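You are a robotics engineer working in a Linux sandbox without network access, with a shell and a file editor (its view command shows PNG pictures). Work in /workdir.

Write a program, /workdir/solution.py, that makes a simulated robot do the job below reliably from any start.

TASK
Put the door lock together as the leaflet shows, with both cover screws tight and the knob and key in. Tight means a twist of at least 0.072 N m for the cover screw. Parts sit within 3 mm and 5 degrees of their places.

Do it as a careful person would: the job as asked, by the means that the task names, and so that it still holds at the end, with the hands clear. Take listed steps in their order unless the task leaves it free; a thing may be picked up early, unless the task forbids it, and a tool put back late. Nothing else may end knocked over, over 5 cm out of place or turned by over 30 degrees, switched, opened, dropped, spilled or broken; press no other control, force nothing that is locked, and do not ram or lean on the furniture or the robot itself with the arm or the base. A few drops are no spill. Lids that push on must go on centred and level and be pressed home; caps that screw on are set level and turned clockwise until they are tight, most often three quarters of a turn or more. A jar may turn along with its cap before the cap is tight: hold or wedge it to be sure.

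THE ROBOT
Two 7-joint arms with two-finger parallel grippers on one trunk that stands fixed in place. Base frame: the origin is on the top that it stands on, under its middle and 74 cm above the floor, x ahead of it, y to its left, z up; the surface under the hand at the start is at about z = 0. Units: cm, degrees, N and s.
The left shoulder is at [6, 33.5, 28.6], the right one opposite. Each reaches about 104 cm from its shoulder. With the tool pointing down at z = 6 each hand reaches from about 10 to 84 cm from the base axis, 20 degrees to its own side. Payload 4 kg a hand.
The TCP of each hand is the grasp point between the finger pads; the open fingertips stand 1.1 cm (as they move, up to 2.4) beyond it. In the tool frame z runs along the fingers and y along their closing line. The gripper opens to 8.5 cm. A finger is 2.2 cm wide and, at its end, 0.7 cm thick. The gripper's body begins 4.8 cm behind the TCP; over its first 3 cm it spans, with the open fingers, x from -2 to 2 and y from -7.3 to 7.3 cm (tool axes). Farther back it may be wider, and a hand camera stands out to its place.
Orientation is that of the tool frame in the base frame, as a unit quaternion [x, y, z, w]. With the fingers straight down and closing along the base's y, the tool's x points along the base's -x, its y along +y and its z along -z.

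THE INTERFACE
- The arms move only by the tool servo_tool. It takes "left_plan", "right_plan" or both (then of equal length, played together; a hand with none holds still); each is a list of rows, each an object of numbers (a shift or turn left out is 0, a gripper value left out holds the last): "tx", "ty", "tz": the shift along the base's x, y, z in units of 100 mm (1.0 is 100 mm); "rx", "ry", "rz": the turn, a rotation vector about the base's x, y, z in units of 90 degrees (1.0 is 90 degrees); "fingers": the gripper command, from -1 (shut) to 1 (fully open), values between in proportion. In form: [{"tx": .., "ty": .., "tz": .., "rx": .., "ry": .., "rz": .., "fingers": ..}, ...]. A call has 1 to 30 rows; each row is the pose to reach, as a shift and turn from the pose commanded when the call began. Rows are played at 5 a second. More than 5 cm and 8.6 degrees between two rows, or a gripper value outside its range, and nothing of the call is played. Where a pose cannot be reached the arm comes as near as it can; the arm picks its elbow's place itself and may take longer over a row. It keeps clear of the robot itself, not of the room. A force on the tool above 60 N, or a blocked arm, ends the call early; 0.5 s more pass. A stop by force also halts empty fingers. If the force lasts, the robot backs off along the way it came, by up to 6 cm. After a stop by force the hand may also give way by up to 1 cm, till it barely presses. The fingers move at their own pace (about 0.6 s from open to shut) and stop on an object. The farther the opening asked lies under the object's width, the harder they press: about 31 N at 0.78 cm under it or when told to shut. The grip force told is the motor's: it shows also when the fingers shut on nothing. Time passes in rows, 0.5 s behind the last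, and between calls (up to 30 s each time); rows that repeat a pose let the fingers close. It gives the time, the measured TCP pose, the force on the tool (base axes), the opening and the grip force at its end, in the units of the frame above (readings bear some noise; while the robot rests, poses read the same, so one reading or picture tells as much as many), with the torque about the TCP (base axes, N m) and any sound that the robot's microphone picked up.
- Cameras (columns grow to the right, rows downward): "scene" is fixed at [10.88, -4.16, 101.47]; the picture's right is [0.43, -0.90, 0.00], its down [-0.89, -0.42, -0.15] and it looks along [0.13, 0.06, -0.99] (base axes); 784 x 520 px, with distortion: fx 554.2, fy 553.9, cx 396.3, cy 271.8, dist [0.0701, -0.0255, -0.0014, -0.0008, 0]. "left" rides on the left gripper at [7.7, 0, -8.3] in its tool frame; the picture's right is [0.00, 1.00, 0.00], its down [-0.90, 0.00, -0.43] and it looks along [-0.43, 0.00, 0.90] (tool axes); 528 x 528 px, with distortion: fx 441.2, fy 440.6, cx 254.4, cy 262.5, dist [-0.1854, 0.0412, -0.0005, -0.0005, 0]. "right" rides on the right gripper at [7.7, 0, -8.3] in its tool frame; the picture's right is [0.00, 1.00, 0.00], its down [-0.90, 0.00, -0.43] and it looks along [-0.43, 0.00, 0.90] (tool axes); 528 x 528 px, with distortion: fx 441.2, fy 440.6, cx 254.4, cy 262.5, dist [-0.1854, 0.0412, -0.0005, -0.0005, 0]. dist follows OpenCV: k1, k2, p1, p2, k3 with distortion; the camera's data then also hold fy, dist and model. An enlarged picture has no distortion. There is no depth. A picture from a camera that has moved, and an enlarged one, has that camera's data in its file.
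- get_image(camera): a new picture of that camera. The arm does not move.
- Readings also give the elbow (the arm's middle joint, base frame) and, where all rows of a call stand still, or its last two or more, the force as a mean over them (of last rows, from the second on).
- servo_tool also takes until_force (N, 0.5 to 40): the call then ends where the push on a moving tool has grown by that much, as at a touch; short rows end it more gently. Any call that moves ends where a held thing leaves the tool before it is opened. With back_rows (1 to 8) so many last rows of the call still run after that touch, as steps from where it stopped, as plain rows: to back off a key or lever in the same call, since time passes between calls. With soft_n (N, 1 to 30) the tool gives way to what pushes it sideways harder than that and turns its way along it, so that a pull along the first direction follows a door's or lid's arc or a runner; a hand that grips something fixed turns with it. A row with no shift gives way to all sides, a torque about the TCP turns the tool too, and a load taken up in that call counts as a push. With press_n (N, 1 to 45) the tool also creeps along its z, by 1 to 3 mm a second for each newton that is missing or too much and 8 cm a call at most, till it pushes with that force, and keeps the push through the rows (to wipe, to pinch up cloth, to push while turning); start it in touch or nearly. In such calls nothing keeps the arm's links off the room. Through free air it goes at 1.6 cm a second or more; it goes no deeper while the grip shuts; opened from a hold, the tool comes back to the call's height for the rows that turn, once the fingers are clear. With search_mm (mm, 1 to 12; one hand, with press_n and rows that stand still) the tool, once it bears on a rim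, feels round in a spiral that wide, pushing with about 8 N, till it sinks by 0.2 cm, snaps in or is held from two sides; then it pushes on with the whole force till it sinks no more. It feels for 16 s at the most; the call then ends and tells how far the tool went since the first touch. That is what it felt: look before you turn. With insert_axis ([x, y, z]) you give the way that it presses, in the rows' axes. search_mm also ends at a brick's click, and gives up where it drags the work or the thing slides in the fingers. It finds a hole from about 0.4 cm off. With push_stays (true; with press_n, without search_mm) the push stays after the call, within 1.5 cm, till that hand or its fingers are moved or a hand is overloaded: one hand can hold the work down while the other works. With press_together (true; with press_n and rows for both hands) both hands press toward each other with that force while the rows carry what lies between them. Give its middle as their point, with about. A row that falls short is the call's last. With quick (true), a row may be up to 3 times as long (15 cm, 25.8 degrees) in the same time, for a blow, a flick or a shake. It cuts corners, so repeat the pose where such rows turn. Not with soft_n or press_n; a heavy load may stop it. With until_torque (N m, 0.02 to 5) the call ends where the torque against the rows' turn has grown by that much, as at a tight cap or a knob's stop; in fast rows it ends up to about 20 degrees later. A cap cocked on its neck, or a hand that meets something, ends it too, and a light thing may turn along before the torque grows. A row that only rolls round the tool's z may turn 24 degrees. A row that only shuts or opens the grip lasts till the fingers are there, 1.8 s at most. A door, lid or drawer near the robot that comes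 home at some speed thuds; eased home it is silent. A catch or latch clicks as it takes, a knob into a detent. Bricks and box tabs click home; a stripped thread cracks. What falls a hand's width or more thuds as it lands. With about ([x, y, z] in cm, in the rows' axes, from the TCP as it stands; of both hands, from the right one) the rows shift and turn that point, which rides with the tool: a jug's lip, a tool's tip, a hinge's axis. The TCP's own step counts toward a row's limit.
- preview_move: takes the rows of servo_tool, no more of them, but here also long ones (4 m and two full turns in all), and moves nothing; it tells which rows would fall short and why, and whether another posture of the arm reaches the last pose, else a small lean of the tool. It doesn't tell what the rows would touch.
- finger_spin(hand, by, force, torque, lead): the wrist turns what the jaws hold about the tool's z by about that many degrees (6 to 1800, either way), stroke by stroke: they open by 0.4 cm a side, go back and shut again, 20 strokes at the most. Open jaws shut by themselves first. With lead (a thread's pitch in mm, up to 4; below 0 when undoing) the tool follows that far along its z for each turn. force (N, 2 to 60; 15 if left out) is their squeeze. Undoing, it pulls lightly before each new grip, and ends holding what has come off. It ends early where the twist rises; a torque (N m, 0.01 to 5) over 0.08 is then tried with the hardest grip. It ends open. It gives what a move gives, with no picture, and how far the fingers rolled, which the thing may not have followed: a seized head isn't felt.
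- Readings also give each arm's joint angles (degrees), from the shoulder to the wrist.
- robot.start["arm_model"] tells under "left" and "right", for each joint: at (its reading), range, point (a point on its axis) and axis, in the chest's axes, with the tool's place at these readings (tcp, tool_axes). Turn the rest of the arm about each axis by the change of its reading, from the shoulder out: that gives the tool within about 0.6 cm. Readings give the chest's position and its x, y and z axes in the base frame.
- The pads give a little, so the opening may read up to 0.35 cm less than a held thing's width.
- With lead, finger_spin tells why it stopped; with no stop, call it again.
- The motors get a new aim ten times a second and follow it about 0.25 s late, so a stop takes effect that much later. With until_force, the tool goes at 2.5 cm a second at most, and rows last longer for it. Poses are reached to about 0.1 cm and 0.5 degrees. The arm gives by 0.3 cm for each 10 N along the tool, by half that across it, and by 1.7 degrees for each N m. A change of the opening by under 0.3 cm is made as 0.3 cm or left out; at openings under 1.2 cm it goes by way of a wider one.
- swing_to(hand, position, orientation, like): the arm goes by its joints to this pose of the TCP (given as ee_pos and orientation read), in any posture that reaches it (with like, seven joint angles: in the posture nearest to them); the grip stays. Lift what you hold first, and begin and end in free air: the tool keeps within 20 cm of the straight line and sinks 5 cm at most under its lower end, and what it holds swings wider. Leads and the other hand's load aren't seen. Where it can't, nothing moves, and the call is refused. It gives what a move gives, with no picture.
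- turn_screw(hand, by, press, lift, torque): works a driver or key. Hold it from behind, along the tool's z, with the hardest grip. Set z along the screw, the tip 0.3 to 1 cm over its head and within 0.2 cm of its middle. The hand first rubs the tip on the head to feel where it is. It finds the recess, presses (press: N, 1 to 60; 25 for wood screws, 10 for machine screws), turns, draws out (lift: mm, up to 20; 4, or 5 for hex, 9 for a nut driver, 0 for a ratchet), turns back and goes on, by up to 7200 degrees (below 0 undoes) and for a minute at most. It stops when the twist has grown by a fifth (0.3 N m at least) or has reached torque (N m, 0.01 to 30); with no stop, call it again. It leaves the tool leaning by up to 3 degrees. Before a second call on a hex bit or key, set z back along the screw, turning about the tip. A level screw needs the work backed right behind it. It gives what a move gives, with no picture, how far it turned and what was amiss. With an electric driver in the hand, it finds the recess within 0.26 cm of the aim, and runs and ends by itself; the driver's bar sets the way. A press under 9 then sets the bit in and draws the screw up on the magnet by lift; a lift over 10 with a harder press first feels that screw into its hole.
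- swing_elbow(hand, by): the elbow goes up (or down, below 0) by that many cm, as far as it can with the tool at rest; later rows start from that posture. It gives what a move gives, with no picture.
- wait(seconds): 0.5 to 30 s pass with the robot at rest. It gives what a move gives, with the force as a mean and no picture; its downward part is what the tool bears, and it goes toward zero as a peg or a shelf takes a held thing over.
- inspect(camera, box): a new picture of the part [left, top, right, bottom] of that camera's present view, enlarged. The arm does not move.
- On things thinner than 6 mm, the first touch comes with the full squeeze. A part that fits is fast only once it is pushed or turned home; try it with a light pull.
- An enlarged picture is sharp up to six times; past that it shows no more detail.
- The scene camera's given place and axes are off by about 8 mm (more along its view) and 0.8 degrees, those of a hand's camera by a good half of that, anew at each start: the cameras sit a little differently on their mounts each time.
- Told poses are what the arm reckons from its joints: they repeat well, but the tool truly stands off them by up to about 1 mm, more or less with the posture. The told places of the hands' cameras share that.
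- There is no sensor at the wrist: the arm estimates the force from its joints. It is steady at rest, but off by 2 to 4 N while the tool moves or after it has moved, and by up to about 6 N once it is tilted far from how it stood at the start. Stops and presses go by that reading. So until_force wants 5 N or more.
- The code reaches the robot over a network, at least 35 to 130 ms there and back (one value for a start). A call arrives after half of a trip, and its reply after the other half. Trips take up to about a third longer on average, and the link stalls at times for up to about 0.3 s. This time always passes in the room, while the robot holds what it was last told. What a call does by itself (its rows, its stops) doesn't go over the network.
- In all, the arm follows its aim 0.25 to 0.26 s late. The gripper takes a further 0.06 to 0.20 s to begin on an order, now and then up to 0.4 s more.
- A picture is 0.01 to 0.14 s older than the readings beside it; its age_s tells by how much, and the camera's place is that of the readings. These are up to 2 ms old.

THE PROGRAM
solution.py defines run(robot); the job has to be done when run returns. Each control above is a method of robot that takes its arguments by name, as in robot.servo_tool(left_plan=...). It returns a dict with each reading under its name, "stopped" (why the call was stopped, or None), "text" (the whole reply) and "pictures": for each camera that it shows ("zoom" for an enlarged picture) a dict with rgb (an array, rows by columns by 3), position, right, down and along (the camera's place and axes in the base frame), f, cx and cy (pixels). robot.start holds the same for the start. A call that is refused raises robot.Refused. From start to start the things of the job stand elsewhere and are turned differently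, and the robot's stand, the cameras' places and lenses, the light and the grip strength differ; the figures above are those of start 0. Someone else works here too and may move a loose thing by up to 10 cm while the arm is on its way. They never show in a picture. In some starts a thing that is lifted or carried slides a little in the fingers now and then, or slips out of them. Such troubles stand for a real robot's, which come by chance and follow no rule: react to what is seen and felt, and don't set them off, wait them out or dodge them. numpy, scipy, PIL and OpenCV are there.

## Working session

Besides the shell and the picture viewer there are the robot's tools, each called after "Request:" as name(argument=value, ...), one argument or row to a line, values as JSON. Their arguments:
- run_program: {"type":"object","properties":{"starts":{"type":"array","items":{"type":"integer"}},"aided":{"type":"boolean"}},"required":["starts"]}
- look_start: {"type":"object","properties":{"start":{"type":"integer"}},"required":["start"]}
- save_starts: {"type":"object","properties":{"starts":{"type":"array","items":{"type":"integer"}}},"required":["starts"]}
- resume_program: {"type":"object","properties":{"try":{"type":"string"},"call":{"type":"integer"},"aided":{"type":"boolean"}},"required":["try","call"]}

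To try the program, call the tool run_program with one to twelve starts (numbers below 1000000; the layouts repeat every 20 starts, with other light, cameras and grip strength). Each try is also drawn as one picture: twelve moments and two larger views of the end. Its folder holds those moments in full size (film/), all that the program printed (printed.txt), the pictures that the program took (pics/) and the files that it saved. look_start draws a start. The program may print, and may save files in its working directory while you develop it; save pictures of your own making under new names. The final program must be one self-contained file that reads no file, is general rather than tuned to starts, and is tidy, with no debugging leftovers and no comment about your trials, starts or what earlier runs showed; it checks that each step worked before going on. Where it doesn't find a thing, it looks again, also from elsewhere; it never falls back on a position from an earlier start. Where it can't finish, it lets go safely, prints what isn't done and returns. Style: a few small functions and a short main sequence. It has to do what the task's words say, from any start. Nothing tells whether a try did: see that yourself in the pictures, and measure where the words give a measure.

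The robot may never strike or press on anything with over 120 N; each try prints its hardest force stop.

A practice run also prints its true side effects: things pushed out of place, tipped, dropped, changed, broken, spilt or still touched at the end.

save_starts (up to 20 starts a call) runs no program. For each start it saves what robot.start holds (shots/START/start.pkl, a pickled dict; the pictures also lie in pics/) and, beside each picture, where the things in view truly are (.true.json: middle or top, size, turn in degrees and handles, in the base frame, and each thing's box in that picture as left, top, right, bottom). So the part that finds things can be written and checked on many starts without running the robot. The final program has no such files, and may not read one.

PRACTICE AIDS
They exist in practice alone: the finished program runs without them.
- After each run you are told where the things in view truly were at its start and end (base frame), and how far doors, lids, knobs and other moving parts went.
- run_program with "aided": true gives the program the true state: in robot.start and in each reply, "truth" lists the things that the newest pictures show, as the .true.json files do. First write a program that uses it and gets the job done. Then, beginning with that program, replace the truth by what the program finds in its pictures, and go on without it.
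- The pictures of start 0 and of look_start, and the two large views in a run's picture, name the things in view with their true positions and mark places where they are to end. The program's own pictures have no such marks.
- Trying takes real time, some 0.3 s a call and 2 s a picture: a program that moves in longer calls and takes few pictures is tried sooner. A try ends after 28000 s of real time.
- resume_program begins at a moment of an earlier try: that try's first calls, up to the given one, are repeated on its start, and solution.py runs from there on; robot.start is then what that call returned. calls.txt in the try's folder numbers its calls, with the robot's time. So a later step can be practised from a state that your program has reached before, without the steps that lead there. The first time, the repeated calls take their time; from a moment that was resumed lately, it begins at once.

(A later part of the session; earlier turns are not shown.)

```bash
cd /workdir; cat dev/i_moves.py dev/j_steps.py dev/z_main.py
```

```text
# ---------------------------------------------------------------- picking and placing

HELD = (0.15, 0.06, 0.04, 1, 2, 1.5)
SLIPPED = (0.3, 0.1, 0.3, 6, 8, 3)
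FACE_ON = (0.1, 0.1, 0.02, 0.3, 0.3, 3)


def reach_down(hand, grip, beyond, short):
    """Lowers the open fingers to the grip, or up to beyond it, and tells whether they are at most short of it."""
    for _ in range(2):
        hand.creep([raised(grip, -beyond)])
        if hand.pose[2, 3] < grip[2, 3] + short:
            return True
    return False


def approach(bench, part, move):
    """Brings the open fingers by sight just above the part: how far above its grip, or None if that fails."""
    hand, grip = move.hand, move.tool(part.pose)
    clear = part.skin[:, 2].max() - carry(grip, gripper_shape(round(move.opening, 1)).skin)[:, 2].min() + 0.8
    if not bench.travel(hand, raised(grip, clear + 5), move.opening):
        return None
    for slack in (2.0, 0.5):
        before = part.pose
        part.pose, _ = examine(bench, hand, part, before, slack, GLIMPSED)
        if part.frame is None or part.has_left(before):
            return None
        hand.move(raised(move.tool(part.pose), clear), step=1.5)
    return clear


def pick(bench, part, move):
    """Takes hold of the part and tells whether that worked. How high a small part lies in the fingers is told
    by where their tips meet the ground."""
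    hand, hold, expected = move.hand, move.hold, part.pose
    if clear := approach(bench, part, move):
        grip = move.tool(part.pose)
        if reach_down(hand, grip, 0.3 * hold.low, 0.3 if part.tiny else 0.2):
            felt = raised(part.pose, max((hand.pose - grip)[2, 3] + 0.04, -0.1) if part.tiny else 0)
            hand.set_opening(0)
            if hold.fits(hand.opening):
                hand.load, hand.hold, part.holder, part.pose = part, hold, hand, felt
                part.frame = shift(y=-carry(part.frame, hold.pinch)[1]) @ part.frame
                return True
        let_go(bench, hand, move.opening, clear)
    if part.frame is None or not part.has_left(expected):
        part.missed.append((hand, hold, move.tool(expected)))
    return False


def drag(bench, part, move):
    """Presses the fingertips on the part and draws it along to the move's goal."""
    hand, step = move.hand, (bench.case.pose @ move.goal - part.pose)[:2, 3]
    bench.work_with(hand)
    if clear := approach(bench, part, dataclasses.replace(move, opening=move.hold.width)):
        hand.creep([raised(move.tool(part.pose), -0.6)])
        hand.play([hand.pose] * 4 + hand.way(hand.pose, shift(*1.3 * step) @ hand.pose, 0.2), press_n=5)
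        hand.move(raised(hand.pose, clear + 1), step=1.0)
        part.missed.append((hand, move.hold, move.tool(part.pose)))


def let_go(bench, hand, opening, rise):
    if hand.load:
        hand.load.hand_to(bench.board)
        hand.load = None
    hand.set_opening(opening)
    hand.move(raised(hand.pose, rise), step=1.0)


def fit_in_fingers(hand, view):
    """The pose of the held part, which may have slid or tipped in the fingers, and the share of edges met."""
    def worth(fit):
        return fit[1] - min(0.1, 0.3 * norm(carry(fit[0] - part.pose, part.shape.skin)).max())

    part = hand.load
    if part.tiny:
        return locate_face_on(part.shape, view, part.pose, 0.5, range(-9, 10, 3), FACE_ON)
    pivot = hand.pose @ shift(*carry(part.frame, hand.hold.pinch))
    freedom = np.array([1, 1, 1, 1, 1, 1 if part.period == 360 else 0.05])
    best = best_fit(refine(part.shape, view, part.pose, HELD * freedom, reach, pivot) for reach in (0.12, 0.3))
    gaze = view.camera[:3, 2]
    nudges = [shift(*depth * gaze) for depth in (-0.4, 0, 0.4)]
    slides = [pivot @ motion(slide) @ inv(pivot) for slide in itertools.product(
        (-0.3, 0, 0.3), [0], (0, 0.4), (-12, 0, 12) if part.period == 360 else [0], (-10, 0, 10), [0])]
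    for changes, good_enough, gain in ((nudges, 0.85, 0.05), (slides, 0.7, 0.08)):
        if best[1] < good_enough:
            moved = max((refine(part.shape, view, change @ best[0], SLIPPED * freedom, 0.3, pivot)
                         for change in changes), key=worth)
            best = moved if worth(moved) > worth(best) + gain else best
    return best


def spindle_turn(knob, view, handicap):
    """How far the square spindle of the held knob is turned, and how clearly that is seen, less the handicap for
    each degree. Unless it is seen well, it counts as not turned."""
    fits = [locate(spindle_shape(), view, [knob.pose], 0.5, range(turn, turn + 15, 3), LYING)
            for turn in range(0, 90, 15)]
    turns = [(wrap(heading((inv(knob.pose) @ found)[:, 0]), 90), share) for found, share in fits]
    return best_fit([(0, 0.58), *((turn, share - handicap * abs(turn)) for turn, share in turns)])


def measure(bench, hand):
    """Measures the lock and the held part from the same place."""
    part = hand.load
    if not part.hides_lock:
        register(bench, hand)
    picture = hand.picture(part.skin, 0.8)
    found, share = fit_in_fingers(hand, View(picture, hand.mount, bench.screens(None if part.tiny else hand)))
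    if share > 0.4:
        part.pose = found
    if part.name == "knob" and (part.pose - bench.case.pose)[2, 3] > 3.3:
        part.pose = part.pose @ pose(yaw=spindle_turn(part, View(picture, hand.mount), 0.006)[0])


def tool_for(bench, hand, goal, *offset):
    """The tool's pose that has its load at this offset from a goal."""
    return bench.case.pose @ shift(*offset) @ goal @ inv(hand.load.frame)


def best_goal(bench, hand, goals):
    """The goal to which the hand brings its load most easily."""
    def cost(goal):
        tool = tool_for(bench, hand, goal)
        room = room_at(bench, hand.load, hand.hold, tool, hand.opening + ROOM_TO_LET_GO)
        return effort(hand, tool) + norm(as_six(inv(hand.pose) @ tool)[3:]) / 600 - 3 * min(room, 0.3)

    return min(goals, key=cost)


def line_up(bench, hand, goal, x, y, height):
    """Brings the load by sight to this offset from the goal."""
    for _ in range(3):
        bench.bring(hand, tool_for(bench, hand, goal, x, y, height + 1.5))
        measure(bench, hand)
        if hand.is_at(tool_for(bench, hand, goal, x, y, height + 1.5)):
            break
    hand.move(tool_for(bench, hand, goal, x, y, height), step=0.5)
    measure(bench, hand)
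    hand.move(tool_for(bench, hand, goal, x, y, height), step=0.5)


def is_at(bench, part, goal):
    """Whether the part is at this pose (case frame)."""
    goal = bench.case.pose @ goal
    off = part.middle - carry(goal, part.shape.middle)
    return norm(off[:2]) < part.play[0] and abs(off[2]) < part.play[1] and part.turn_between(goal, part.pose) < 3.5


def height_over(bench, hand, goal):
    return (hand.pose - tool_for(bench, hand, goal))[2, 3]


def tap_around(bench, hand, goal, radius):
    """Taps the load down at spots around the goal, farther out along the camera's line of sight, till it goes in.
    The last tap is where it went deepest."""
    best, lowest = np.zeros(2), height_over(bench, hand, goal)
    gaze = (inv(bench.case.pose) @ hand.pose @ hand.eye)[:2, 2]
    ring = circle(0, 0, radius, 7)[[0, 3, 6, 2, 5, 1, 4]] @ (np.eye(2) + np.outer(gaze, gaze))
    for tap in [(0, 0), *ring, (0, 0)]:
        height, spot = height_over(bench, hand, goal), best + tap
        if height < 0.14:
            break
        hand.creep([tool_for(bench, hand, goal, *spot, height + 0.3)], force=10)
        hand.creep([tool_for(bench, hand, goal, *spot, -0.15)])
        if height_over(bench, hand, goal) < lowest - 0.15:
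            best, lowest = spot, height_over(bench, hand, goal)


def lower(bench, hand, goal, radius):
    """Lowers the load to the goal, and searches within radius for the way in where it meets something."""
    hand.creep([tool_for(bench, hand, goal, *offset) for offset in [*hand.load.way_in, (0, 0, -0.1)]])
    if not hand.load.hides_lock:
        return tap_around(bench, hand, goal, radius)
    for _ in range(3):
        if height_over(bench, hand, goal) > 0.03:
            hand.feel_in()


def entry_height(bench, part, goal, x=0.0, y=0.0, lowest=0.0):
    """How high over a goal, at this offset, the part is clear of everything."""
    return next((height for height in np.arange(lowest + 0.3, 9, 0.1)
                 if bench.clearance(part.shape, bench.case.pose @ shift(x, y, height) @ goal, [part]) > 0.2), 9)


def set_down(bench, hand, goal):
    """Lays the held part down where no fit is needed."""
    part = hand.load
    entry = entry_height(bench, part, goal)
    bench.bring(hand, tool_for(bench, hand, goal, 0, 0, entry + 1.2))
    hand.creep([tool_for(bench, hand, goal, 0, 0, -0.3 if hand.hold.rough else -0.05)])
    let_go(bench, hand, hand.opening + ROOM_TO_GRIP, entry + 5.5)
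    part.pose = bench.rested(part, part.pose)


def place(bench, hand, goals):
    """Brings the held part to one of the goals and lets go. A key that is almost home is not drawn out for the next
    try, since its bit may catch under the cover."""
    part, almost_home = hand.load, False
    goal, (x, y, lowest) = best_goal(bench, hand, goals), [*part.way_in, (0, 0, 0)][0]
    entry = entry_height(bench, part, goal, x, y, lowest)
    for radius in (0.12, 0.2, 0.09, 0.16):
        if not almost_home:
            line_up(bench, hand, goal, x, y, entry)
        room = bench.clearance(gripper_shape(round(hand.opening, 1)), tool_for(bench, hand, goal), [part])
        if room < (-0.1 if part.tiny else -0.2):
            raise Unfinished(f"the {part.name} sits badly in the fingers")
        lower(bench, hand, goal, radius)
        measure(bench, hand)
        short = 0.15 if part.hides_lock or part.tiny else 0.25
        if is_at(bench, part, goal) and height_over(bench, hand, goal) < short:
            let_go(bench, hand, hand.hold.width + ROOM_TO_LET_GO, entry + 4)
            part.pose = bench.rested(part, part.pose)
            return
        almost_home = part.name == "key" and height_over(bench, hand, goal) < 0.6
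        hand.move(raised(hand.pose, 0.3 if almost_home else entry - height_over(bench, hand, goal)), step=0.5)
    raise Unfinished(f"the {part.name} does not go in")


# ---------------------------------------------------------------- the steps of the job

SCREW_LENGTH, DRIVEN_TIP = 2.2, 3.12


def places_around(bench, spot, turn=0):
    """Where to look from for a part last seen at this spot, with another order for each turn."""
    near = spot[:2] + np.roll([(0, 0), *circle(0, 0, 6, 3)], -turn, axis=0)
    return [*near[:3], bench.case.middle[:2], *np.roll(LOOKOUTS, -turn, axis=0)]


def in_holder(bench, part):
    """The part's pose in its holder, in the case's frame."""
    return inv(bench.case.pose) @ bench.board.pose @ part.home


def put_away(bench, part):
    seat, part.seat = part.seat, in_holder(bench, part)
    fit(bench, part)
    part.seat = seat
    part.hand_to(bench.board)


def clear_around(bench, part, reach):
    """Puts the knob, which topples at a touch, in its holder if it is within reach of the part. Tells if it did."""
    knob = bench.parts["knob"]
    if (part is knob or knob.frame is None or norm((part.skin - knob.middle)[:, :2]).min() > reach
            or any(norm((place - knob.pose)[:3, 3]) < 1 for place in bench.places_of(knob))):
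        return False
    put_away(bench, knob)
    return True


def take(bench, part):
    """Finds the part and picks it up; returns the move that it is picked up for."""
    lookouts = LOOKOUTS
    for attempt in range(10):
        if part.frame is None:
            look_for(bench, part, lookouts)
        lookouts = places_around(bench, part.middle, attempt)
        move = next_move(bench, part)
        if clear_around(bench, part, 6.5 if move and attempt < 3 else 11):
            continue
        if not move:
            if part.name.startswith("lever") and (move := next_drag(bench, part)):
                drag(bench, part, move)
            part.frame = None
            continue
        bench.work_with(move.hand)
        if part.hides_lock:
            bench.travel(move.hand, raised(bench.case.pose @ move.goal @ inv(part.pose) @ move.tool(part.pose), 2))
            register(bench, move.hand)
        if pick(bench, part, move):
            return move
    raise Unfinished(f"the {part.name} could not be picked up")


def find_fallen(bench, hand):
    """Finds the part that has left the hand: in its seat, if it fell there, or else wherever it lies."""
    part, seat = hand.load, bench.case.pose @ hand.load.seat
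    spot, over_seat = part.middle, norm((part.pose - seat)[:2, 3]) < 2
    let_go(bench, hand, hand.hold.width + ROOM_TO_GRIP, 2)
    part.frame = None
    if over_seat:
        part.pose = look_closely(bench, hand, part, seat)
    if part.frame is None:
        look_for(bench, part, places_around(bench, spot))


def find_square(bench, hand):
    """Measures, over the bare board, how the square spindle of the held knob is turned."""
    knob = hand.load
    for x, y in ((0, 14), (-4, 20), (4, 12)):
        goal = best_goal(bench, hand, [pose((x, y, 4), yaw) for yaw in range(0, 360, 30)])
        bench.bring(hand, tool_for(bench, hand, goal))
        measure(bench, hand)
        turn, share = spindle_turn(knob, View(hand.picture(carry(knob.pose, spindle_shape().skin), 0.6), hand.mount), 0)
        knob.pose = knob.pose @ pose(yaw=turn)
        if share > CLEARLY_SEEN:
            return


def check_seat(bench, hand, part):
    """Looks where the part lies that has just been let go; if it is not clearly in its seat, looks again."""
    expected = inv(bench.case.pose) @ part.pose
    register(bench, hand)
    part.pose, share = examine(bench, hand, part, bench.case.pose @ expected, 0.5)
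    if share < SEEN or not is_at(bench, part, part.seat):
        part.frame = None
        part.pose = look_closely(bench, hand, part, bench.case.pose @ expected)


def is_askew(bench, part):
    """Whether the part is a lever that lies turned on its pin."""
    return (part.frame is not None and is_on_pin(bench, part, part.pose)
            and part.turn_between(bench.case.pose @ part.seat, part.pose) > 2.5)


def straighten(bench, lever):
    """Lowers the fingers beside a lever that lies askew, narrows them in line with its seat, and looks again."""
    halfway = lever.seat @ pose(yaw=heading((inv(bench.case.pose @ lever.seat) @ lever.pose)[:, 0]) / 2)
    holds = [Hold((0, y, 0.15), 2.2, 0.22, leans=(0, 10, -10), rough=rank) for rank, y in enumerate((2.8, 2.3))]
    if move := plan(bench, lever, bench.case.pose @ halfway, [(0, lever.seat)], holds):
        bench.work_with(hand := move.hand)
        bench.travel(hand, raised(move.tool(bench.case.pose @ halfway), 4), move.opening)
        register(bench, hand)
        hand.move(raised(move.tool(bench.case.pose @ halfway), 2), step=1.0)
        if reach_down(hand, move.tool(bench.case.pose @ halfway), 0, 0.15):
            hand.move(move.tool(bench.case.pose @ lever.seat))
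            hand.set_opening(move.hold.width + 0.1)
        let_go(bench, hand, move.opening, 6)
        check_seat(bench, hand, lever)


def deliver(bench, move):
    """Brings the held part to its seat. If it does not go in, it is laid back, to be taken in another way."""
    hand, part = move.hand, move.hand.load
    origin, grip = inv(bench.case.pose) @ part.pose, hand.pose
    try:
        if part.name == "knob":
            find_square(bench, hand)
        place(bench, hand, part.goals())
        check_seat(bench, hand, part)
    except Unfinished:
        part.missed.append((hand, move.hold, grip))
        set_down(bench, hand, origin)


def fit(bench, part):
    """Brings a part to its seat, by way of a new grip if need be, and sees that it lies there."""
    for _ in range(10):
        move = take(bench, part)
        try:
            if norm((move.goal - part.seat)[:2, 3]) > 1:
                set_down(bench, move.hand, move.goal)
            else:
                deliver(bench, move)
        except Dropped:
            find_fallen(bench, move.hand)
        for _ in range(3):
            if is_askew(bench, part):
                straighten(bench, part)
        if part.frame is not None and is_at(bench, part, part.seat):
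            part.holder, part.frame = bench.case, part.seat
            return
    raise Unfinished(f"the {part.name} could not be fitted")


def tighten(bench, hand, screw):
    """Runs a screw down with the driver in the hand. Tells whether the clutch let go with the head on the cover."""
    head = best_goal(bench, hand, [screw.seat @ pose((0, 0, SCREW_LENGTH), yaw) for yaw in range(0, 360, 20)])
    for _ in range(4):
        line_up(bench, hand, head, 0, 0, 0.6)
        tight = hand.run_driver()
        measure(bench, hand)
        down = (inv(bench.case.pose) @ hand.load.pose)[2, 3] < DRIVEN_TIP
        hand.move(raised(hand.pose, 2.5), step=1.0)
        if tight and down:
            return True
    return False


def drive_screws(bench):
    """Takes the driver, tightens both screws and puts it back. If it slips, it is stood in its block to start anew."""
    driver, loose = bench.parts["driver"], [bench.parts["screw 1"], bench.parts["screw 2"]]
    for attempt in range(4):
        hand = take(bench, driver).hand
        if attempt == 0:
            stood = inv(bench.board.pose) @ driver.pose
            driver.home = stood @ pose(yaw=-wrap(heading(stood[:, 0]), 90))
        try:
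            while loose and tighten(bench, hand, loose[0]):
                del loose[0]
            place(bench, hand, [in_holder(bench, driver)])
            break
        except Dropped:
            find_fallen(bench, hand)
            if not is_at(bench, driver, in_holder(bench, driver)):
                put_away(bench, driver)
    if loose:
        raise Unfinished(f"{loose[0].name} is not tight")


def look_around(bench):
    find_case(bench)
    for hand in bench.hands:
        calibrate(bench, hand)
    bench.parts["knob"].frame = None
    survey(bench)


def put_cover_on(bench):
    fit(bench, bench.parts["cover"])
    bench.landmark = bench.parts["cover"]


def job(bench):
    """The steps in the leaflet's order: what is to be done, and the function that does it."""
    def fitting(*names):
        return [(name, functools.partial(fit, bench, bench.parts[name])) for name in names]

    return [("finding the parts", functools.partial(look_around, bench)),
            *fitting("dead bolt", "lever 1", "lever 2", "lever 3", "follower", "latch"),
            ("cover", functools.partial(put_cover_on, bench)), *fitting("screw 1", "screw 2"),
            ("tightening", functools.partial(drive_screws, bench)), *fitting("knob", "key")]


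def withdraw(bench):
    """Lays down what a hand still holds, and takes both hands away from the work."""
    for hand in bench.hands:
        with contextlib.suppress(Dropped):
            if hand.load:
                hand.creep([raised(hand.pose, bench.board.pose[2, 3] - hand.load.skin[:, 2].min() - BOARD_TOP)])
        if hand.load:
            let_go(bench, hand, hand.opening + ROOM_TO_GRIP, 5)
    for hand in bench.hands:
        bench.park(hand)


def run(robot):
    bench = Bench(robot)
    steps = job(bench)
    try:
        while steps:
            steps[0][1]()
            del steps[0]
        print("The lock is put together.")
    except (Unfinished, Dropped, robot.Refused) as trouble:
        print(f"Stopped: {trouble}. Not done: {', '.join(name for name, _ in steps)}.")
    withdraw(bench)
```

```bash
cd /workdir; ls runs/062_start104; grep -v '^\s*$' runs/062_start104/printed.txt | cut -c1-200 | grep -n -i -E 'knob|drop' | head -80
```

```text
calls.txt
film
film.png
fits
log.txt
pics
printed.txt
solution.py
state_cover.pkl
state_deadbolt.pkl
state_findingtheparts.pkl
state_follower.pkl
state_latch.pkl
state_lever1.pkl
state_lever2.pkl
state_lever3.pkl
state_screw1.pkl
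state_screw2.pkl
state_tightening.pkl
1:unfinished knob Unfinished('the knob could not be picked up')
```

```bash
cd /workdir; cat dev/debug.py dev/exp12.py; wc -l runs/062_start104/log.txt; grep -n -i 'knob' runs/062_start104/log.txt | head -3; tail -130 runs/062_start104/log.txt | cut -c1-170
```

```text
import pickle, time, os, sys, traceback
np.set_printoptions(suppress=True, linewidth=200)
LOG = open('log.txt','a', buffering=1)
PREVIEW_UNCOUNTED = 0
class Counter:
    n = 0; t = 0
    def __init__(s, r): s._r = r; s.start = r.start; s.Refused = r.Refused
    def __getattr__(s, k):
        f = getattr(s._r, k)
        def g(**a):
            Counter.n += 1
            try: r = f(**a)
            except s.Refused as e: log('  REFUSED', k, str(e)[:150]); raise
            if k == 'preview_move':
                if 'short' in r['text']: log('  PREVIEW', r['text'][:170])
                Counter.n -= PREVIEW_UNCOUNTED; return r
            Counter.t = r.get('t', Counter.t); Counter.last = r
            if r.get('stopped'): log('  STOP', k, str(r['stopped'])[:90])
            return r
        return g
def log(*a): print(f'[{Counter.n}]', *a, file=LOG)
def six(F): return ' '.join(f'{v:.2f}' for v in as_six(F)[:3]) + ' | ' + ' '.join(f'{v:.1f}' for v in as_six(F)[3:])
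def dump(name, v, **more):
    pickle.dump(dict(mount=v.mount, pic=v.picture, **more), open(name+'.pkl','wb'))
def _wrap(owner, name, after):
    old = owner[name] if isinstance(owner, dict) else getattr(owner, name)
    def new(*a, **k):
        r = old(*a, **k); after(r, *a, **k); return r
    if isinstance(owner, dict): owner[name] = new
    else: setattr(owner, name, new)
def _moved(h, T, what):
    e = as_six(inv(T)@h.pose); d = int(np.abs(h.read('joint angles')-h.posture(h.pose)).max())
    if norm(e[:3]) > .25 or norm(e[3:]) > 1 or d > 45: log(what, h.side[0], np.round(T[:3,3],1), 'err %.2f %.1f'%(norm(e[:3]),norm(e[3:])), h.read('joint angles').round().astype(int), 'drift', d)
G = globals(); B = [None]; FITS = []
_wrap(Bench, 'travel', lambda r, b, h, T, *a, **k: _moved(h, T, 'travel'))
def _refined(r, shape, view, frame, *a, **k): FITS.append((shape, [view], frame, r))
_wrap(G, 'refine', _refined)
def _keep(tag):
    if not os.path.isdir('fits'): os.mkdir('fits')
    names = {id(t.shape): t.name for t in B[0].things}; by = {}
    for shape, views, start, (F, s) in FITS:
        for v in views:
            d = by.setdefault(id(v), dict(mount=v.mount, pic=v.picture, fits=[], screens=[(names.get(id(a), 'fingers'), p, m) for a, p, m in v.screens], opening=[h.opening for h in B[0].hands], case=B[0].case.pose, w=min(B[0].hands, key=lambda h: norm(h.pose[:3, 3] - v.told[:3, 3])).opening))
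            d['fits'].append((names.get(id(shape)), start, F, s))
    for i, d in enumerate(by.values()):
        pic = dict(d['pic']); pic['png'] = cv2.imencode('.png', pic.pop('rgb'))[1]; d['pic'] = pic
        pickle.dump(d, open(f'fits/{Counter.n:03d}_{tag}{i}.pkl', 'wb'))
    S = [s for *_, (F, s) in FITS]; FITS.clear()
    return ' '.join(f'{s:.2f}' for s in S) if len(S) < 3 else f'{S[0]:.2f} ({len(S)}: {max(S):.2f}) {S[-1]:.2f}'
def _examined(r, b, h, part, guess, *a, **k):
    FITS[:] = [f for f in FITS if f[0] is part.shape]; sh = _keep('ex'); r, q = r
    log('examine', part.name, h.side[0], sh, six(inv(b.case.pose) @ (guess if r is None else r)), 'NO' if r is None else '%.2f' % q)
_wrap(G, 'examine', _examined)
_old_measure = measure
def measure(b, h, *a, **k):
    FITS.clear(); c0, f0 = b.case.pose, h.load.frame; part = h.load
    r = _old_measure(b, h, *a, **k)
    log('measure', _keep('me'), 'hand', six(inv(f0) @ part.frame), ' off', six(inv(b.case.pose @ part.seat) @ part.pose), 'w %.2f' % h.opening)
    return r
_wrap(G, 'next_move', lambda r, b, part: log('PLAN', part.name, six(inv(b.case.pose) @ part.pose), '->', *((r.goal[:2, 3].round(1), r.hand.side, 'hold', [id(x) for x in part.holds].index(id(r.hold)), np.round([r.yaw, r.lean, r.opening, r.cost], 1)) if r else ['NONE'])))
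_wrap(G, 'next_drag', lambda r, b, part: log('DRAG', *((six(r.goal), r.hand.side, r.hold.pinch, r.hold.inset, np.round([r.yaw, r.lean, r.opening, r.cost], 1)) if r else ['NONE'])))
_wrap(G, 'pick', lambda r, b, part, *a: log('pick', r, 'w', [round(h.opening, 2) for h in b.hands]))
_old_open = Hand.set_opening
def _open(h, w):
    _old_open(h, w)
    if w == 0: log('shut', h.opening, h.read('grasp_force'))
Hand.set_opening = _open
_old_creep = Hand.creep
def _creep(h, T, *a, **k):
    s = h.pose; r = _old_creep(h, T, *a, **k); d = B[0].case.pose[:3, :3].T @ (h.pose - T[-1])[:3, 3]
    log('creep %.2f' % (s - T[-1])[2, 3], r, 'left', d.round(2), 'F', h.read('ft_force')); return r
Hand.creep = _creep
_old_feel = Hand.feel_in
def _feel(h):
    s = h.pose; _old_feel(h); log('feel went', (h.pose - s)[:3, 3].round(2), 'F', h.read('ft_force'))
Hand.feel_in = _feel
_wrap(Hand, 'run_driver', lambda r, h: log('driver', r, h.reading['stopped'], h.reading.get('heard')))
_old_fallen = find_fallen
def find_fallen(b, h):
    log('DROPPED', h.load.name, six(inv(b.case.pose) @ h.load.pose), 'w', h.opening, h.reading.get('heard')); return _old_fallen(b, h)
_old_register = register
def register(b, h):
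    FITS.clear(); c0 = b.case.pose; r = _old_register(b, h); log(' reg', _keep('rg'), six(inv(c0) @ b.case.pose)); return r
def save(b, tag):
    st = dict(n=Counter.n, start=START[0], mounts=[(h.mount, h.board_pose) for h in b.hands], landmark=b.landmark.name, loads=[h.load and h.load.name for h in b.hands],
              things={t.name: (t.frame, getattr(t.holder, 'name', getattr(t.holder, 'side', None))) for t in b.things}, reading={k: v for k, v in Counter.last.items() if k != 'pictures'})
    pickle.dump(st, open(f'state_{tag}.pkl', 'wb')); log('=====', tag, 't', Counter.t); FITS.clear()
START = [None]
def begin(robot):
    """A bench, from the saved state named in /workdir/resume.txt when this is a resumed try."""
    r = Counter(robot); name = open('/workdir/resume.txt').read().strip() if robot.start['t'] > 0 else None
    if not name:
        START[0] = robot.start; B[0] = Bench(r); return B[0], None
    st = pickle.load(open(name, 'rb')); r.start = START[0] = st['start']; b = B[0] = Bench(r); Counter.n = st['n']; Counter.last = st['reading']
    by = {**{t.name: t for t in b.things}, **{h.side: h for h in b.hands}, None: None}
    for h, m, l in zip(b.hands, st['mounts'], st['loads']): (h.mount, h.board_pose), h.load, h.reading = m, by[l], {**st['reading'], **robot.start}
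    st['things'].setdefault('leaflet', st['things']['board'])
    for t in b.things: t.frame, t.holder = st['things'][t.name][0], by[st['things'][t.name][1]]
    if b.case.holder is None: b.case.hand_to(b.board)
    b.landmark = by[st['landmark']]
    return b, name.split('state_')[1][:-4]
import random
DROPS = {}
_old_bring = Bench.bring
def _bring(b, h, T):
    """dev only: the first carry of a chosen part ends with opened fingers"""
    share = DROPS.pop(h.load.name, None)
    if share is None or h.hold.rough: return _old_bring(b, h, T)
    if share < 1:
        if not h.can_follow(route := b.route(h, T)): return _old_bring(b, h, T)
        h.play(route[:max(2, int(share * len(route)))])
    else: _old_bring(b, h, T)
    log('LETTING FALL', h.load.name, six(inv(b.case.pose) @ h.load.pose))
    h.play([h.pose], h.opening + 1.2)
Bench.bring = _bring
def run(robot):
    b, done = begin(robot)
    rng = random.Random(int(abs(robot.start['left_ee_pos'][0]) * 1000) + int(open('/workdir/seed.txt').read()))
    for n in open('/workdir/drops.txt').read().strip().split(','):
        n, p = n.split(':')
        if rng.random() < float(p): DROPS[n] = 1 if rng.random() < .3 else rng.uniform(.25, .95)
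    steps = [(n.replace(' ', ''), f) for n, f in job(b)]
    if done: steps = steps[[n for n, _ in steps].index(done) + 1:]
    last = open('/workdir/last.txt').read().strip()
    try:
        for n, f in steps:
            f(); save(b, n)
            if n == last: break
        print('done')
    except (Unfinished, Dropped) as e:
        print('unfinished', n, repr(e)); log('unfinished', n, repr(e)); return
    for h in b.hands: b.park(h)
847 runs/062_start104/log.txt
4:[45] examine knob l 0.35 (4: 0.35) 0.31 22.99 1.27 -1.00 | 0.0 0.0 15.0 NO
5:[46] examine knob l 0.24 (4: 0.24) 0.20 9.87 19.87 0.00 | 0.0 0.0 22.5 NO
6:[47] examine knob l 0.31 (4: 0.35) 0.26 12.01 -0.74 0.00 | 0.0 0.0 37.5 NO
[1279] examine knob l 0.42 (4: 0.46) 0.44 4.08 18.75 7.66 | -179.9 -0.2 -0.1 NO
[1280] examine knob l 0.38 (4: 0.38) 0.38 6.91 19.59 0.73 | 0.0 -0.1 22.6 NO
[1281] examine knob l 0.35 (4: 0.35) 0.32 23.34 1.40 -0.98 | 0.0 -0.1 30.1 NO
[1282] examine knob l 0.33 (4: 0.45) 0.45 5.58 19.14 8.19 | -179.9 -0.2 -0.1 NO
[1283] examine knob l 0.32 (4: 0.32) 0.15 21.31 14.35 -0.97 | 0.1 -0.1 15.1 NO
[1285]  reg  0.00 0.00 0.00 | 0.0 -0.0 0.0
[1286] examine knob l 0.34 (14: 0.36) 0.35 -0.80 18.13 0.30 | -6.2 72.3 7.1 NO
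[1290]  reg  0.00 0.00 0.00 | 0.0 -0.0 0.0
[1291] examine knob l 0.32 (14: 0.41) 0.36 -0.80 18.13 0.30 | -6.2 72.3 7.1 NO
[1295]  reg  0.00 0.00 0.00 | 0.0 -0.0 0.0
[1296] examine knob l 0.20 (14: 0.41) 0.34 -0.80 18.13 0.30 | -6.2 72.3 7.1 NO
[1302] examine knob l 0.39 (4: 0.54) 0.44 7.95 19.21 0.03 | 0.1 -0.1 7.6 NO
[1303] examine knob l 0.37 (4: 0.46) 0.43 6.56 19.58 8.37 | -144.1 107.7 -0.0 NO
[1304] examine knob l 0.27 (4: 0.33) 0.33 14.98 5.63 10.36 | 25.4 178.1 0.1 NO
[1305] examine knob l 0.29 (4: 0.34) 0.30 15.18 -1.78 0.25 | 0.0 -0.1 22.6 NO
[1306] examine knob l 0.32 (4: 0.32) 0.29 15.79 5.71 0.02 | 0.0 -0.1 30.1 NO
[1314] examine knob r 0.38 (4: 0.38) 0.33 13.55 -4.54 0.31 | 0.1 -0.1 0.1 NO
[1315] examine knob r 0.38 (4: 0.40) 0.36 4.08 18.89 7.66 | -51.2 172.5 0.1 NO
[1316] examine knob r 0.35 (4: 0.36) 0.36 4.09 16.56 0.02 | 0.0 -0.1 22.9 NO
[1317] examine knob r 0.24 (14: 0.45) 0.21 -2.51 -22.96 1.60 | 103.2 5.2 -141.8 NO
[1318] examine knob r 0.18 (14: 0.24) 0.18 -2.16 -14.37 1.61 | 103.2 5.2 -141.8 NO
[1319] examine knob r 0.16 (14: 0.24) 0.19 -4.33 -14.38 1.61 | 103.2 5.2 -141.8 NO
[1320] examine knob r 0.30 (14: 0.32) 0.27 -4.24 -23.19 1.49 | 105.7 0.4 -145.4 NO
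[1321] examine knob r 0.13 (14: 0.26) 0.20 -4.27 -14.51 1.61 | 105.7 0.4 -145.4 NO
[1325] examine knob r 0.25 (4: 0.25) 0.22 13.55 -4.54 0.31 | 0.1 -0.1 0.1 NO
[1326] examine knob r 0.22 (14: 0.25) 0.25 -2.41 -14.73 1.61 | 103.2 5.2 -141.8 NO
[1327] examine knob r 0.21 (14: 0.25) 0.22 -2.71 -14.76 1.61 | 103.2 5.2 -141.8 NO
[1328] examine knob r 0.19 (14: 0.24) 0.13 -2.35 -23.58 1.55 | -103.5 4.4 142.3 NO
[1329] examine knob r 0.16 (14: 0.23) 0.16 -2.82 -23.38 1.60 | 103.2 5.2 -141.8 NO
[1330] examine knob r 0.22 (14: 0.22) 0.16 -7.48 -14.91 1.60 | -0.2 71.9 0.3 NO
[1331] examine knob r 0.17 (14: 0.28) 0.18 -4.17 -23.59 1.55 | -103.5 4.4 142.3 NO
[1332] examine knob r 0.21 (14: 0.24) 0.17 -4.40 -14.87 1.56 | -103.5 4.4 142.3 NO
[1340] examine knob l 0.17 (14: 0.18) 0.17 -6.68 32.71 0.45 | -59.1 53.7 81.3 NO
[1341] examine knob l 0.15 (14: 0.22) 0.22 -6.63 31.11 0.45 | -52.7 57.6 72.5 NO
[1342] examine knob l 0.08 (14: 0.17) 0.08 5.42 32.72 0.46 | -55.9 55.7 77.0 NO
[1343] examine knob l 0.17 (14: 0.25) 0.19 -1.28 32.27 1.20 | -52.7 57.6 72.5 NO
[1344] examine knob l 0.18 (14: 0.19) 0.17 4.89 32.28 1.21 | -59.1 53.7 81.3 NO
[1345] examine knob l 0.20 (4: 0.20) 0.18 -3.31 57.70 6.69 | -25.8 178.1 0.1 NO
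[1346] examine knob l 0.13 (4: 0.13) 0.12 14.23 59.56 -0.93 | 0.0 -0.1 22.6 NO
[1347] examine knob l 0.18 (4: 0.18) 0.17 6.59 59.54 -0.93 | 0.0 -0.1 22.6 NO
[1355] examine knob r 0.46 (14: 0.50) 0.30 28.54 -56.40 -0.61 | -89.7 25.1 123.4 NO
[1356] examine knob r 0.35 (14: 0.37) 0.27 5.88 -34.86 3.22 | 105.7 0.4 -145.4 NO
[1357] examine knob r 0.27 (14: 0.39) 0.37 18.68 -50.36 -0.61 | -0.2 71.9 0.3 NO
[1358] examine knob r 0.33 (14: 0.38) 0.36 17.97 -53.28 -0.61 | -0.2 71.9 0.3 NO
[1359] examine knob r 0.26 (14: 0.29) 0.23 17.76 -53.49 -0.61 | 103.2 5.2 -141.8 NO
[1360] examine knob r 0.24 (14: 0.28) 0.20 -8.71 -24.35 1.59 | -0.2 71.9 0.3 NO
[1361] examine knob r 0.35 (14: 0.39) 0.36 18.38 -50.69 -0.61 | 13.1 71.1 -17.9 NO
[1362] examine knob r 0.30 (14: 0.30) 0.23 20.27 -9.78 -0.57 | 52.5 57.9 -72.1 NO
[1370] examine knob l 0.66 (4: 0.69) 0.52 4.58 18.99 7.66 | -135.9 -118.0 -0.1 NO
[1371] examine knob l 0.43 (4: 0.46) 0.43 4.58 19.36 0.02 | 0.0 -0.1 45.1 NO
[1372] examine knob l 0.32 (14: 0.44) 0.39 19.95 2.47 -0.56 | -52.7 57.6 72.5 NO
[1373] examine knob l 0.24 (14: 0.31) 0.24 23.12 20.62 0.47 | 103.3 4.9 -142.0 NO
[1374] examine knob l 0.25 (14: 0.66) 0.60 20.04 20.61 -0.54 | -2.8 71.9 4.0 0.66
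[1375] examine knob l 0.14 (4: 0.28) 0.21 11.37 -1.33 10.47 | -144.0 -108.0 -0.1 NO
[1376] examine knob l 0.22 (14: 0.43) 0.38 19.96 -1.40 -0.56 | 52.6 57.8 -72.3 NO
[1377] examine knob l 0.31 (14: 0.39) 0.25 6.17 5.05 2.84 | 59.0 53.9 -81.1 NO
[1380]  reg  0.00 0.00 0.00 | 0.0 -0.0 0.0
[1381] examine knob l 0.69 (14: 0.70) 0.00 20.23 20.58 -0.54 | -8.1 71.6 11.2 0.70
[1381] PLAN knob 20.23 20.58 -0.54 | -8.1 71.6 11.2 -> NONE
[1387] examine knob l 0.65 (14: 0.65) 0.44 -0.72 18.14 0.42 | -5.6 71.8 7.8 0.65
[1388] examine knob l 0.30 (4: 0.34) 0.32 7.32 19.27 0.03 | 0.1 -0.0 -22.4 NO
[1389] examine knob l 0.62 (14: 0.64) 0.45 -0.73 18.14 0.44 | -5.7 71.8 8.0 0.62
[1390] examine knob l 0.43 (4: 0.45) 0.44 4.09 18.72 7.66 | -179.9 -0.2 -0.1 NO
[1391] examine knob l 0.37 (4: 0.44) 0.44 5.59 18.76 8.19 | -179.9 -0.2 -0.1 NO
[1392] examine knob l 0.32 (4: 0.36) 0.36 23.35 1.37 -0.98 | 0.0 -0.1 30.1 NO
[1393] examine knob l 0.36 (4: 0.36) 0.29 6.41 19.48 0.73 | 0.1 -0.1 7.6 NO
[1394] examine knob l 0.28 (4: 0.29) 0.25 21.32 14.32 -0.97 | 0.1 -0.1 15.1 NO
[1396]  reg  0.00 0.00 0.00 | 0.0 -0.0 0.0
[1397] examine knob l 0.33 (14: 0.34) 0.30 -0.72 18.14 0.42 | -5.6 71.8 7.8 NO
[1401]  reg  0.00 0.00 0.00 | 0.0 -0.0 0.0
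[1402] examine knob l 0.36 (14: 0.40) 0.37 -0.72 18.14 0.42 | -5.6 71.8 7.8 NO
[1406]  reg  0.00 0.00 0.00 | 0.0 -0.0 0.0
[1407] examine knob l 0.18 (14: 0.40) 0.35 -0.72 18.14 0.42 | -5.6 71.8 7.8 NO
[1411]  reg  0.00 0.00 0.00 | 0.0 -0.0 0.0
[1412] examine knob l 0.32 (14: 0.37) 0.31 -0.73 18.14 0.44 | -5.7 71.8 8.0 NO
[1416]  reg  0.00 0.00 0.00 | 0.0 -0.0 0.0
[1417] examine knob l 0.33 (14: 0.40) 0.32 -0.73 18.14 0.44 | -5.7 71.8 8.0 NO
[1421]  reg  0.00 0.00 0.00 | 0.0 -0.0 0.0
[1422] examine knob l 0.24 (14: 0.40) 0.35 -0.73 18.14 0.44 | -5.7 71.8 8.0 NO
[1428] examine knob l 0.36 (4: 0.52) 0.44 7.82 19.26 0.03 | 0.0 -0.1 22.6 NO
[1429] examine knob l 0.30 (4: 0.44) 0.44 6.44 19.64 8.37 | -144.1 107.7 -0.0 NO
[1430] examine knob l 0.32 (4: 0.32) 0.28 15.03 5.68 10.36 | -179.5 -13.0 -0.1 NO
[1431] examine knob l 0.28 (4: 0.28) 0.28 15.18 -1.80 0.12 | 0.0 -0.1 37.6 NO
[1432] examine knob l 0.24 (4: 0.32) 0.27 21.47 18.49 6.68 | -74.9 163.6 0.0 NO
[1433] examine knob l 0.49 (4: 0.49) 0.46 7.01 19.30 0.73 | 0.1 -0.0 -7.4 NO
[1434] examine knob l 0.35 (4: 0.35) 0.30 15.66 5.94 0.02 | 0.0 -0.1 30.1 NO
[1438] examine knob l 0.58 (14: 0.58) 0.45 -0.78 16.94 0.44 | -13.3 71.1 18.4 NO
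[1439] examine knob l 0.37 (4: 0.41) 0.37 7.02 19.87 0.03 | 0.1 -0.0 -14.9 NO
[1440] examine knob l 0.56 (14: 0.61) 0.44 0.45 17.49 0.68 | -10.0 71.4 13.9 NO
[1441] examine knob l 0.37 (14: 0.40) 0.32 20.42 1.73 -0.56 | -52.7 57.6 72.5 NO
[1442] examine knob l 0.50 (14: 0.51) 0.33 20.40 13.38 -0.54 | -52.7 57.6 72.5 NO
[1443] examine knob l 0.46 (4: 0.46) 0.41 5.05 19.50 7.69 | -178.1 -25.8 -0.1 NO
[1444] examine knob l 0.35 (4: 0.37) 0.37 22.72 18.45 -0.96 | 0.1 -0.1 15.1 NO
[1445] examine knob l 0.33 (4: 0.35) 0.35 22.73 13.51 -0.97 | 0.1 -0.0 -14.9 NO
[1453] examine knob r 0.45 (4: 0.45) 0.35 13.55 -4.54 0.31 | 0.1 -0.1 0.1 NO
[1454] examine knob r 0.39 (4: 0.39) 0.38 4.01 18.77 7.66 | -51.2 172.5 0.1 NO
[1455] examine knob r 0.33 (4: 0.35) 0.33 4.20 16.44 0.02 | 0.1 -0.0 -22.1 NO
[1456] examine knob r 0.20 (14: 0.29) 0.19 -2.45 -14.45 1.58 | 105.7 0.4 -145.4 NO
[1457] examine knob r 0.16 (14: 0.23) 0.19 -4.05 -14.64 1.56 | -103.5 4.4 142.3 NO
[1458] examine knob r 0.20 (14: 0.27) 0.27 -2.17 -23.01 1.60 | 103.2 5.2 -141.8 NO
[1459] examine knob r 0.19 (14: 0.34) 0.34 -5.35 -23.11 1.55 | 103.2 5.2 -141.8 NO
[1460] examine knob r 0.24 (14: 0.28) 0.16 -2.58 -23.07 1.60 | 103.2 5.2 -141.8 NO
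[1468] examine knob l 0.24 (14: 0.27) 0.24 14.78 42.74 -0.29 | 3.3 71.9 -4.4 NO
[1469] examine knob l 0.15 (14: 0.22) 0.18 -6.54 32.78 0.45 | -59.1 53.7 81.3 NO
[1470] examine knob l 0.18 (14: 0.25) 0.23 -6.67 31.36 0.45 | -52.7 57.6 72.5 NO
[1471] examine knob l 0.27 (14: 0.36) 0.18 -1.33 34.81 1.21 | 52.6 57.8 -72.3 NO
[1472] examine knob l 0.19 (14: 0.24) 0.18 -1.17 32.14 1.20 | -55.9 55.7 77.0 NO
[1473] examine knob l 0.24 (14: 0.32) 0.31 10.96 42.56 0.20 | -0.0 71.9 0.1 NO
[1474] examine knob l 0.10 (14: 0.19) 0.09 5.56 32.79 0.46 | -55.9 55.7 77.0 NO
[1475] examine knob l 0.20 (4: 0.22) 0.18 -3.53 57.59 6.69 | 107.7 144.2 0.1 NO
[1483] examine knob r 0.42 (14: 0.42) 0.30 27.98 -57.36 -0.61 | -83.9 32.1 115.4 NO
[1484] examine knob r 0.26 (14: 0.34) 0.34 18.70 -50.24 -0.61 | -0.2 71.9 0.3 NO
[1485] examine knob r 0.25 (14: 0.34) 0.32 17.99 -53.34 -0.61 | -0.2 71.9 0.3 NO
[1486] examine knob r 0.37 (14: 0.38) 0.32 5.88 -34.93 3.17 | 105.7 0.4 -145.4 NO
[1487] examine knob r 0.34 (14: 0.36) 0.33 18.40 -50.75 -0.61 | 13.1 71.1 -17.9 NO
[1488] examine knob r 0.22 (4: 0.22) 0.21 -1.26 -24.92 8.56 | -136.3 117.4 -0.0 NO
[1489] examine knob r 0.28 (14: 0.28) 0.21 17.96 -53.37 -0.61 | 103.2 5.2 -141.8 NO
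[1490] examine knob r 0.30 (14: 0.34) 0.25 20.11 -9.84 -0.57 | 52.5 57.9 -72.1 NO
[1498] examine knob l 0.64 (4: 0.67) 0.54 4.58 18.97 7.66 | -144.1 107.7 -0.0 NO
[1499] examine knob l 0.41 (4: 0.41) 0.41 4.40 19.33 0.02 | 0.1 -0.1 7.6 NO
[1500] examine knob l 0.30 (14: 0.43) 0.37 19.95 2.45 -0.56 | -52.7 57.6 72.5 NO
[1501] examine knob l 0.15 (4: 0.25) 0.23 11.44 -1.19 10.16 | -144.0 -108.0 -0.1 NO
[1502] examine knob l 0.20 (14: 0.37) 0.32 23.12 20.59 0.47 | 103.3 4.9 -142.0 NO
[1503] examine knob l 0.20 (14: 0.43) 0.36 19.96 -1.41 -0.56 | 52.6 57.8 -72.3 NO
[1504] examine knob l 0.35 (14: 0.40) 0.36 19.93 13.38 -0.54 | -52.7 57.6 72.5 NO
[1505] examine knob l 0.34 (14: 0.67) 0.67 20.01 20.51 -0.49 | 45.8 61.8 66.0 0.67
[1508]  reg  0.00 0.00 0.00 | 0.0 -0.0 0.0
[1509] examine knob l 0.45 (14: 0.79) 0.76 23.74 24.48 -0.48 | 66.9 35.1 -55.5 0.79
[1509] PLAN knob 23.74 24.48 -0.48 | 66.9 35.1 -55.5 -> NONE
[1509] unfinished knob Unfinished('the knob could not be picked up')
```

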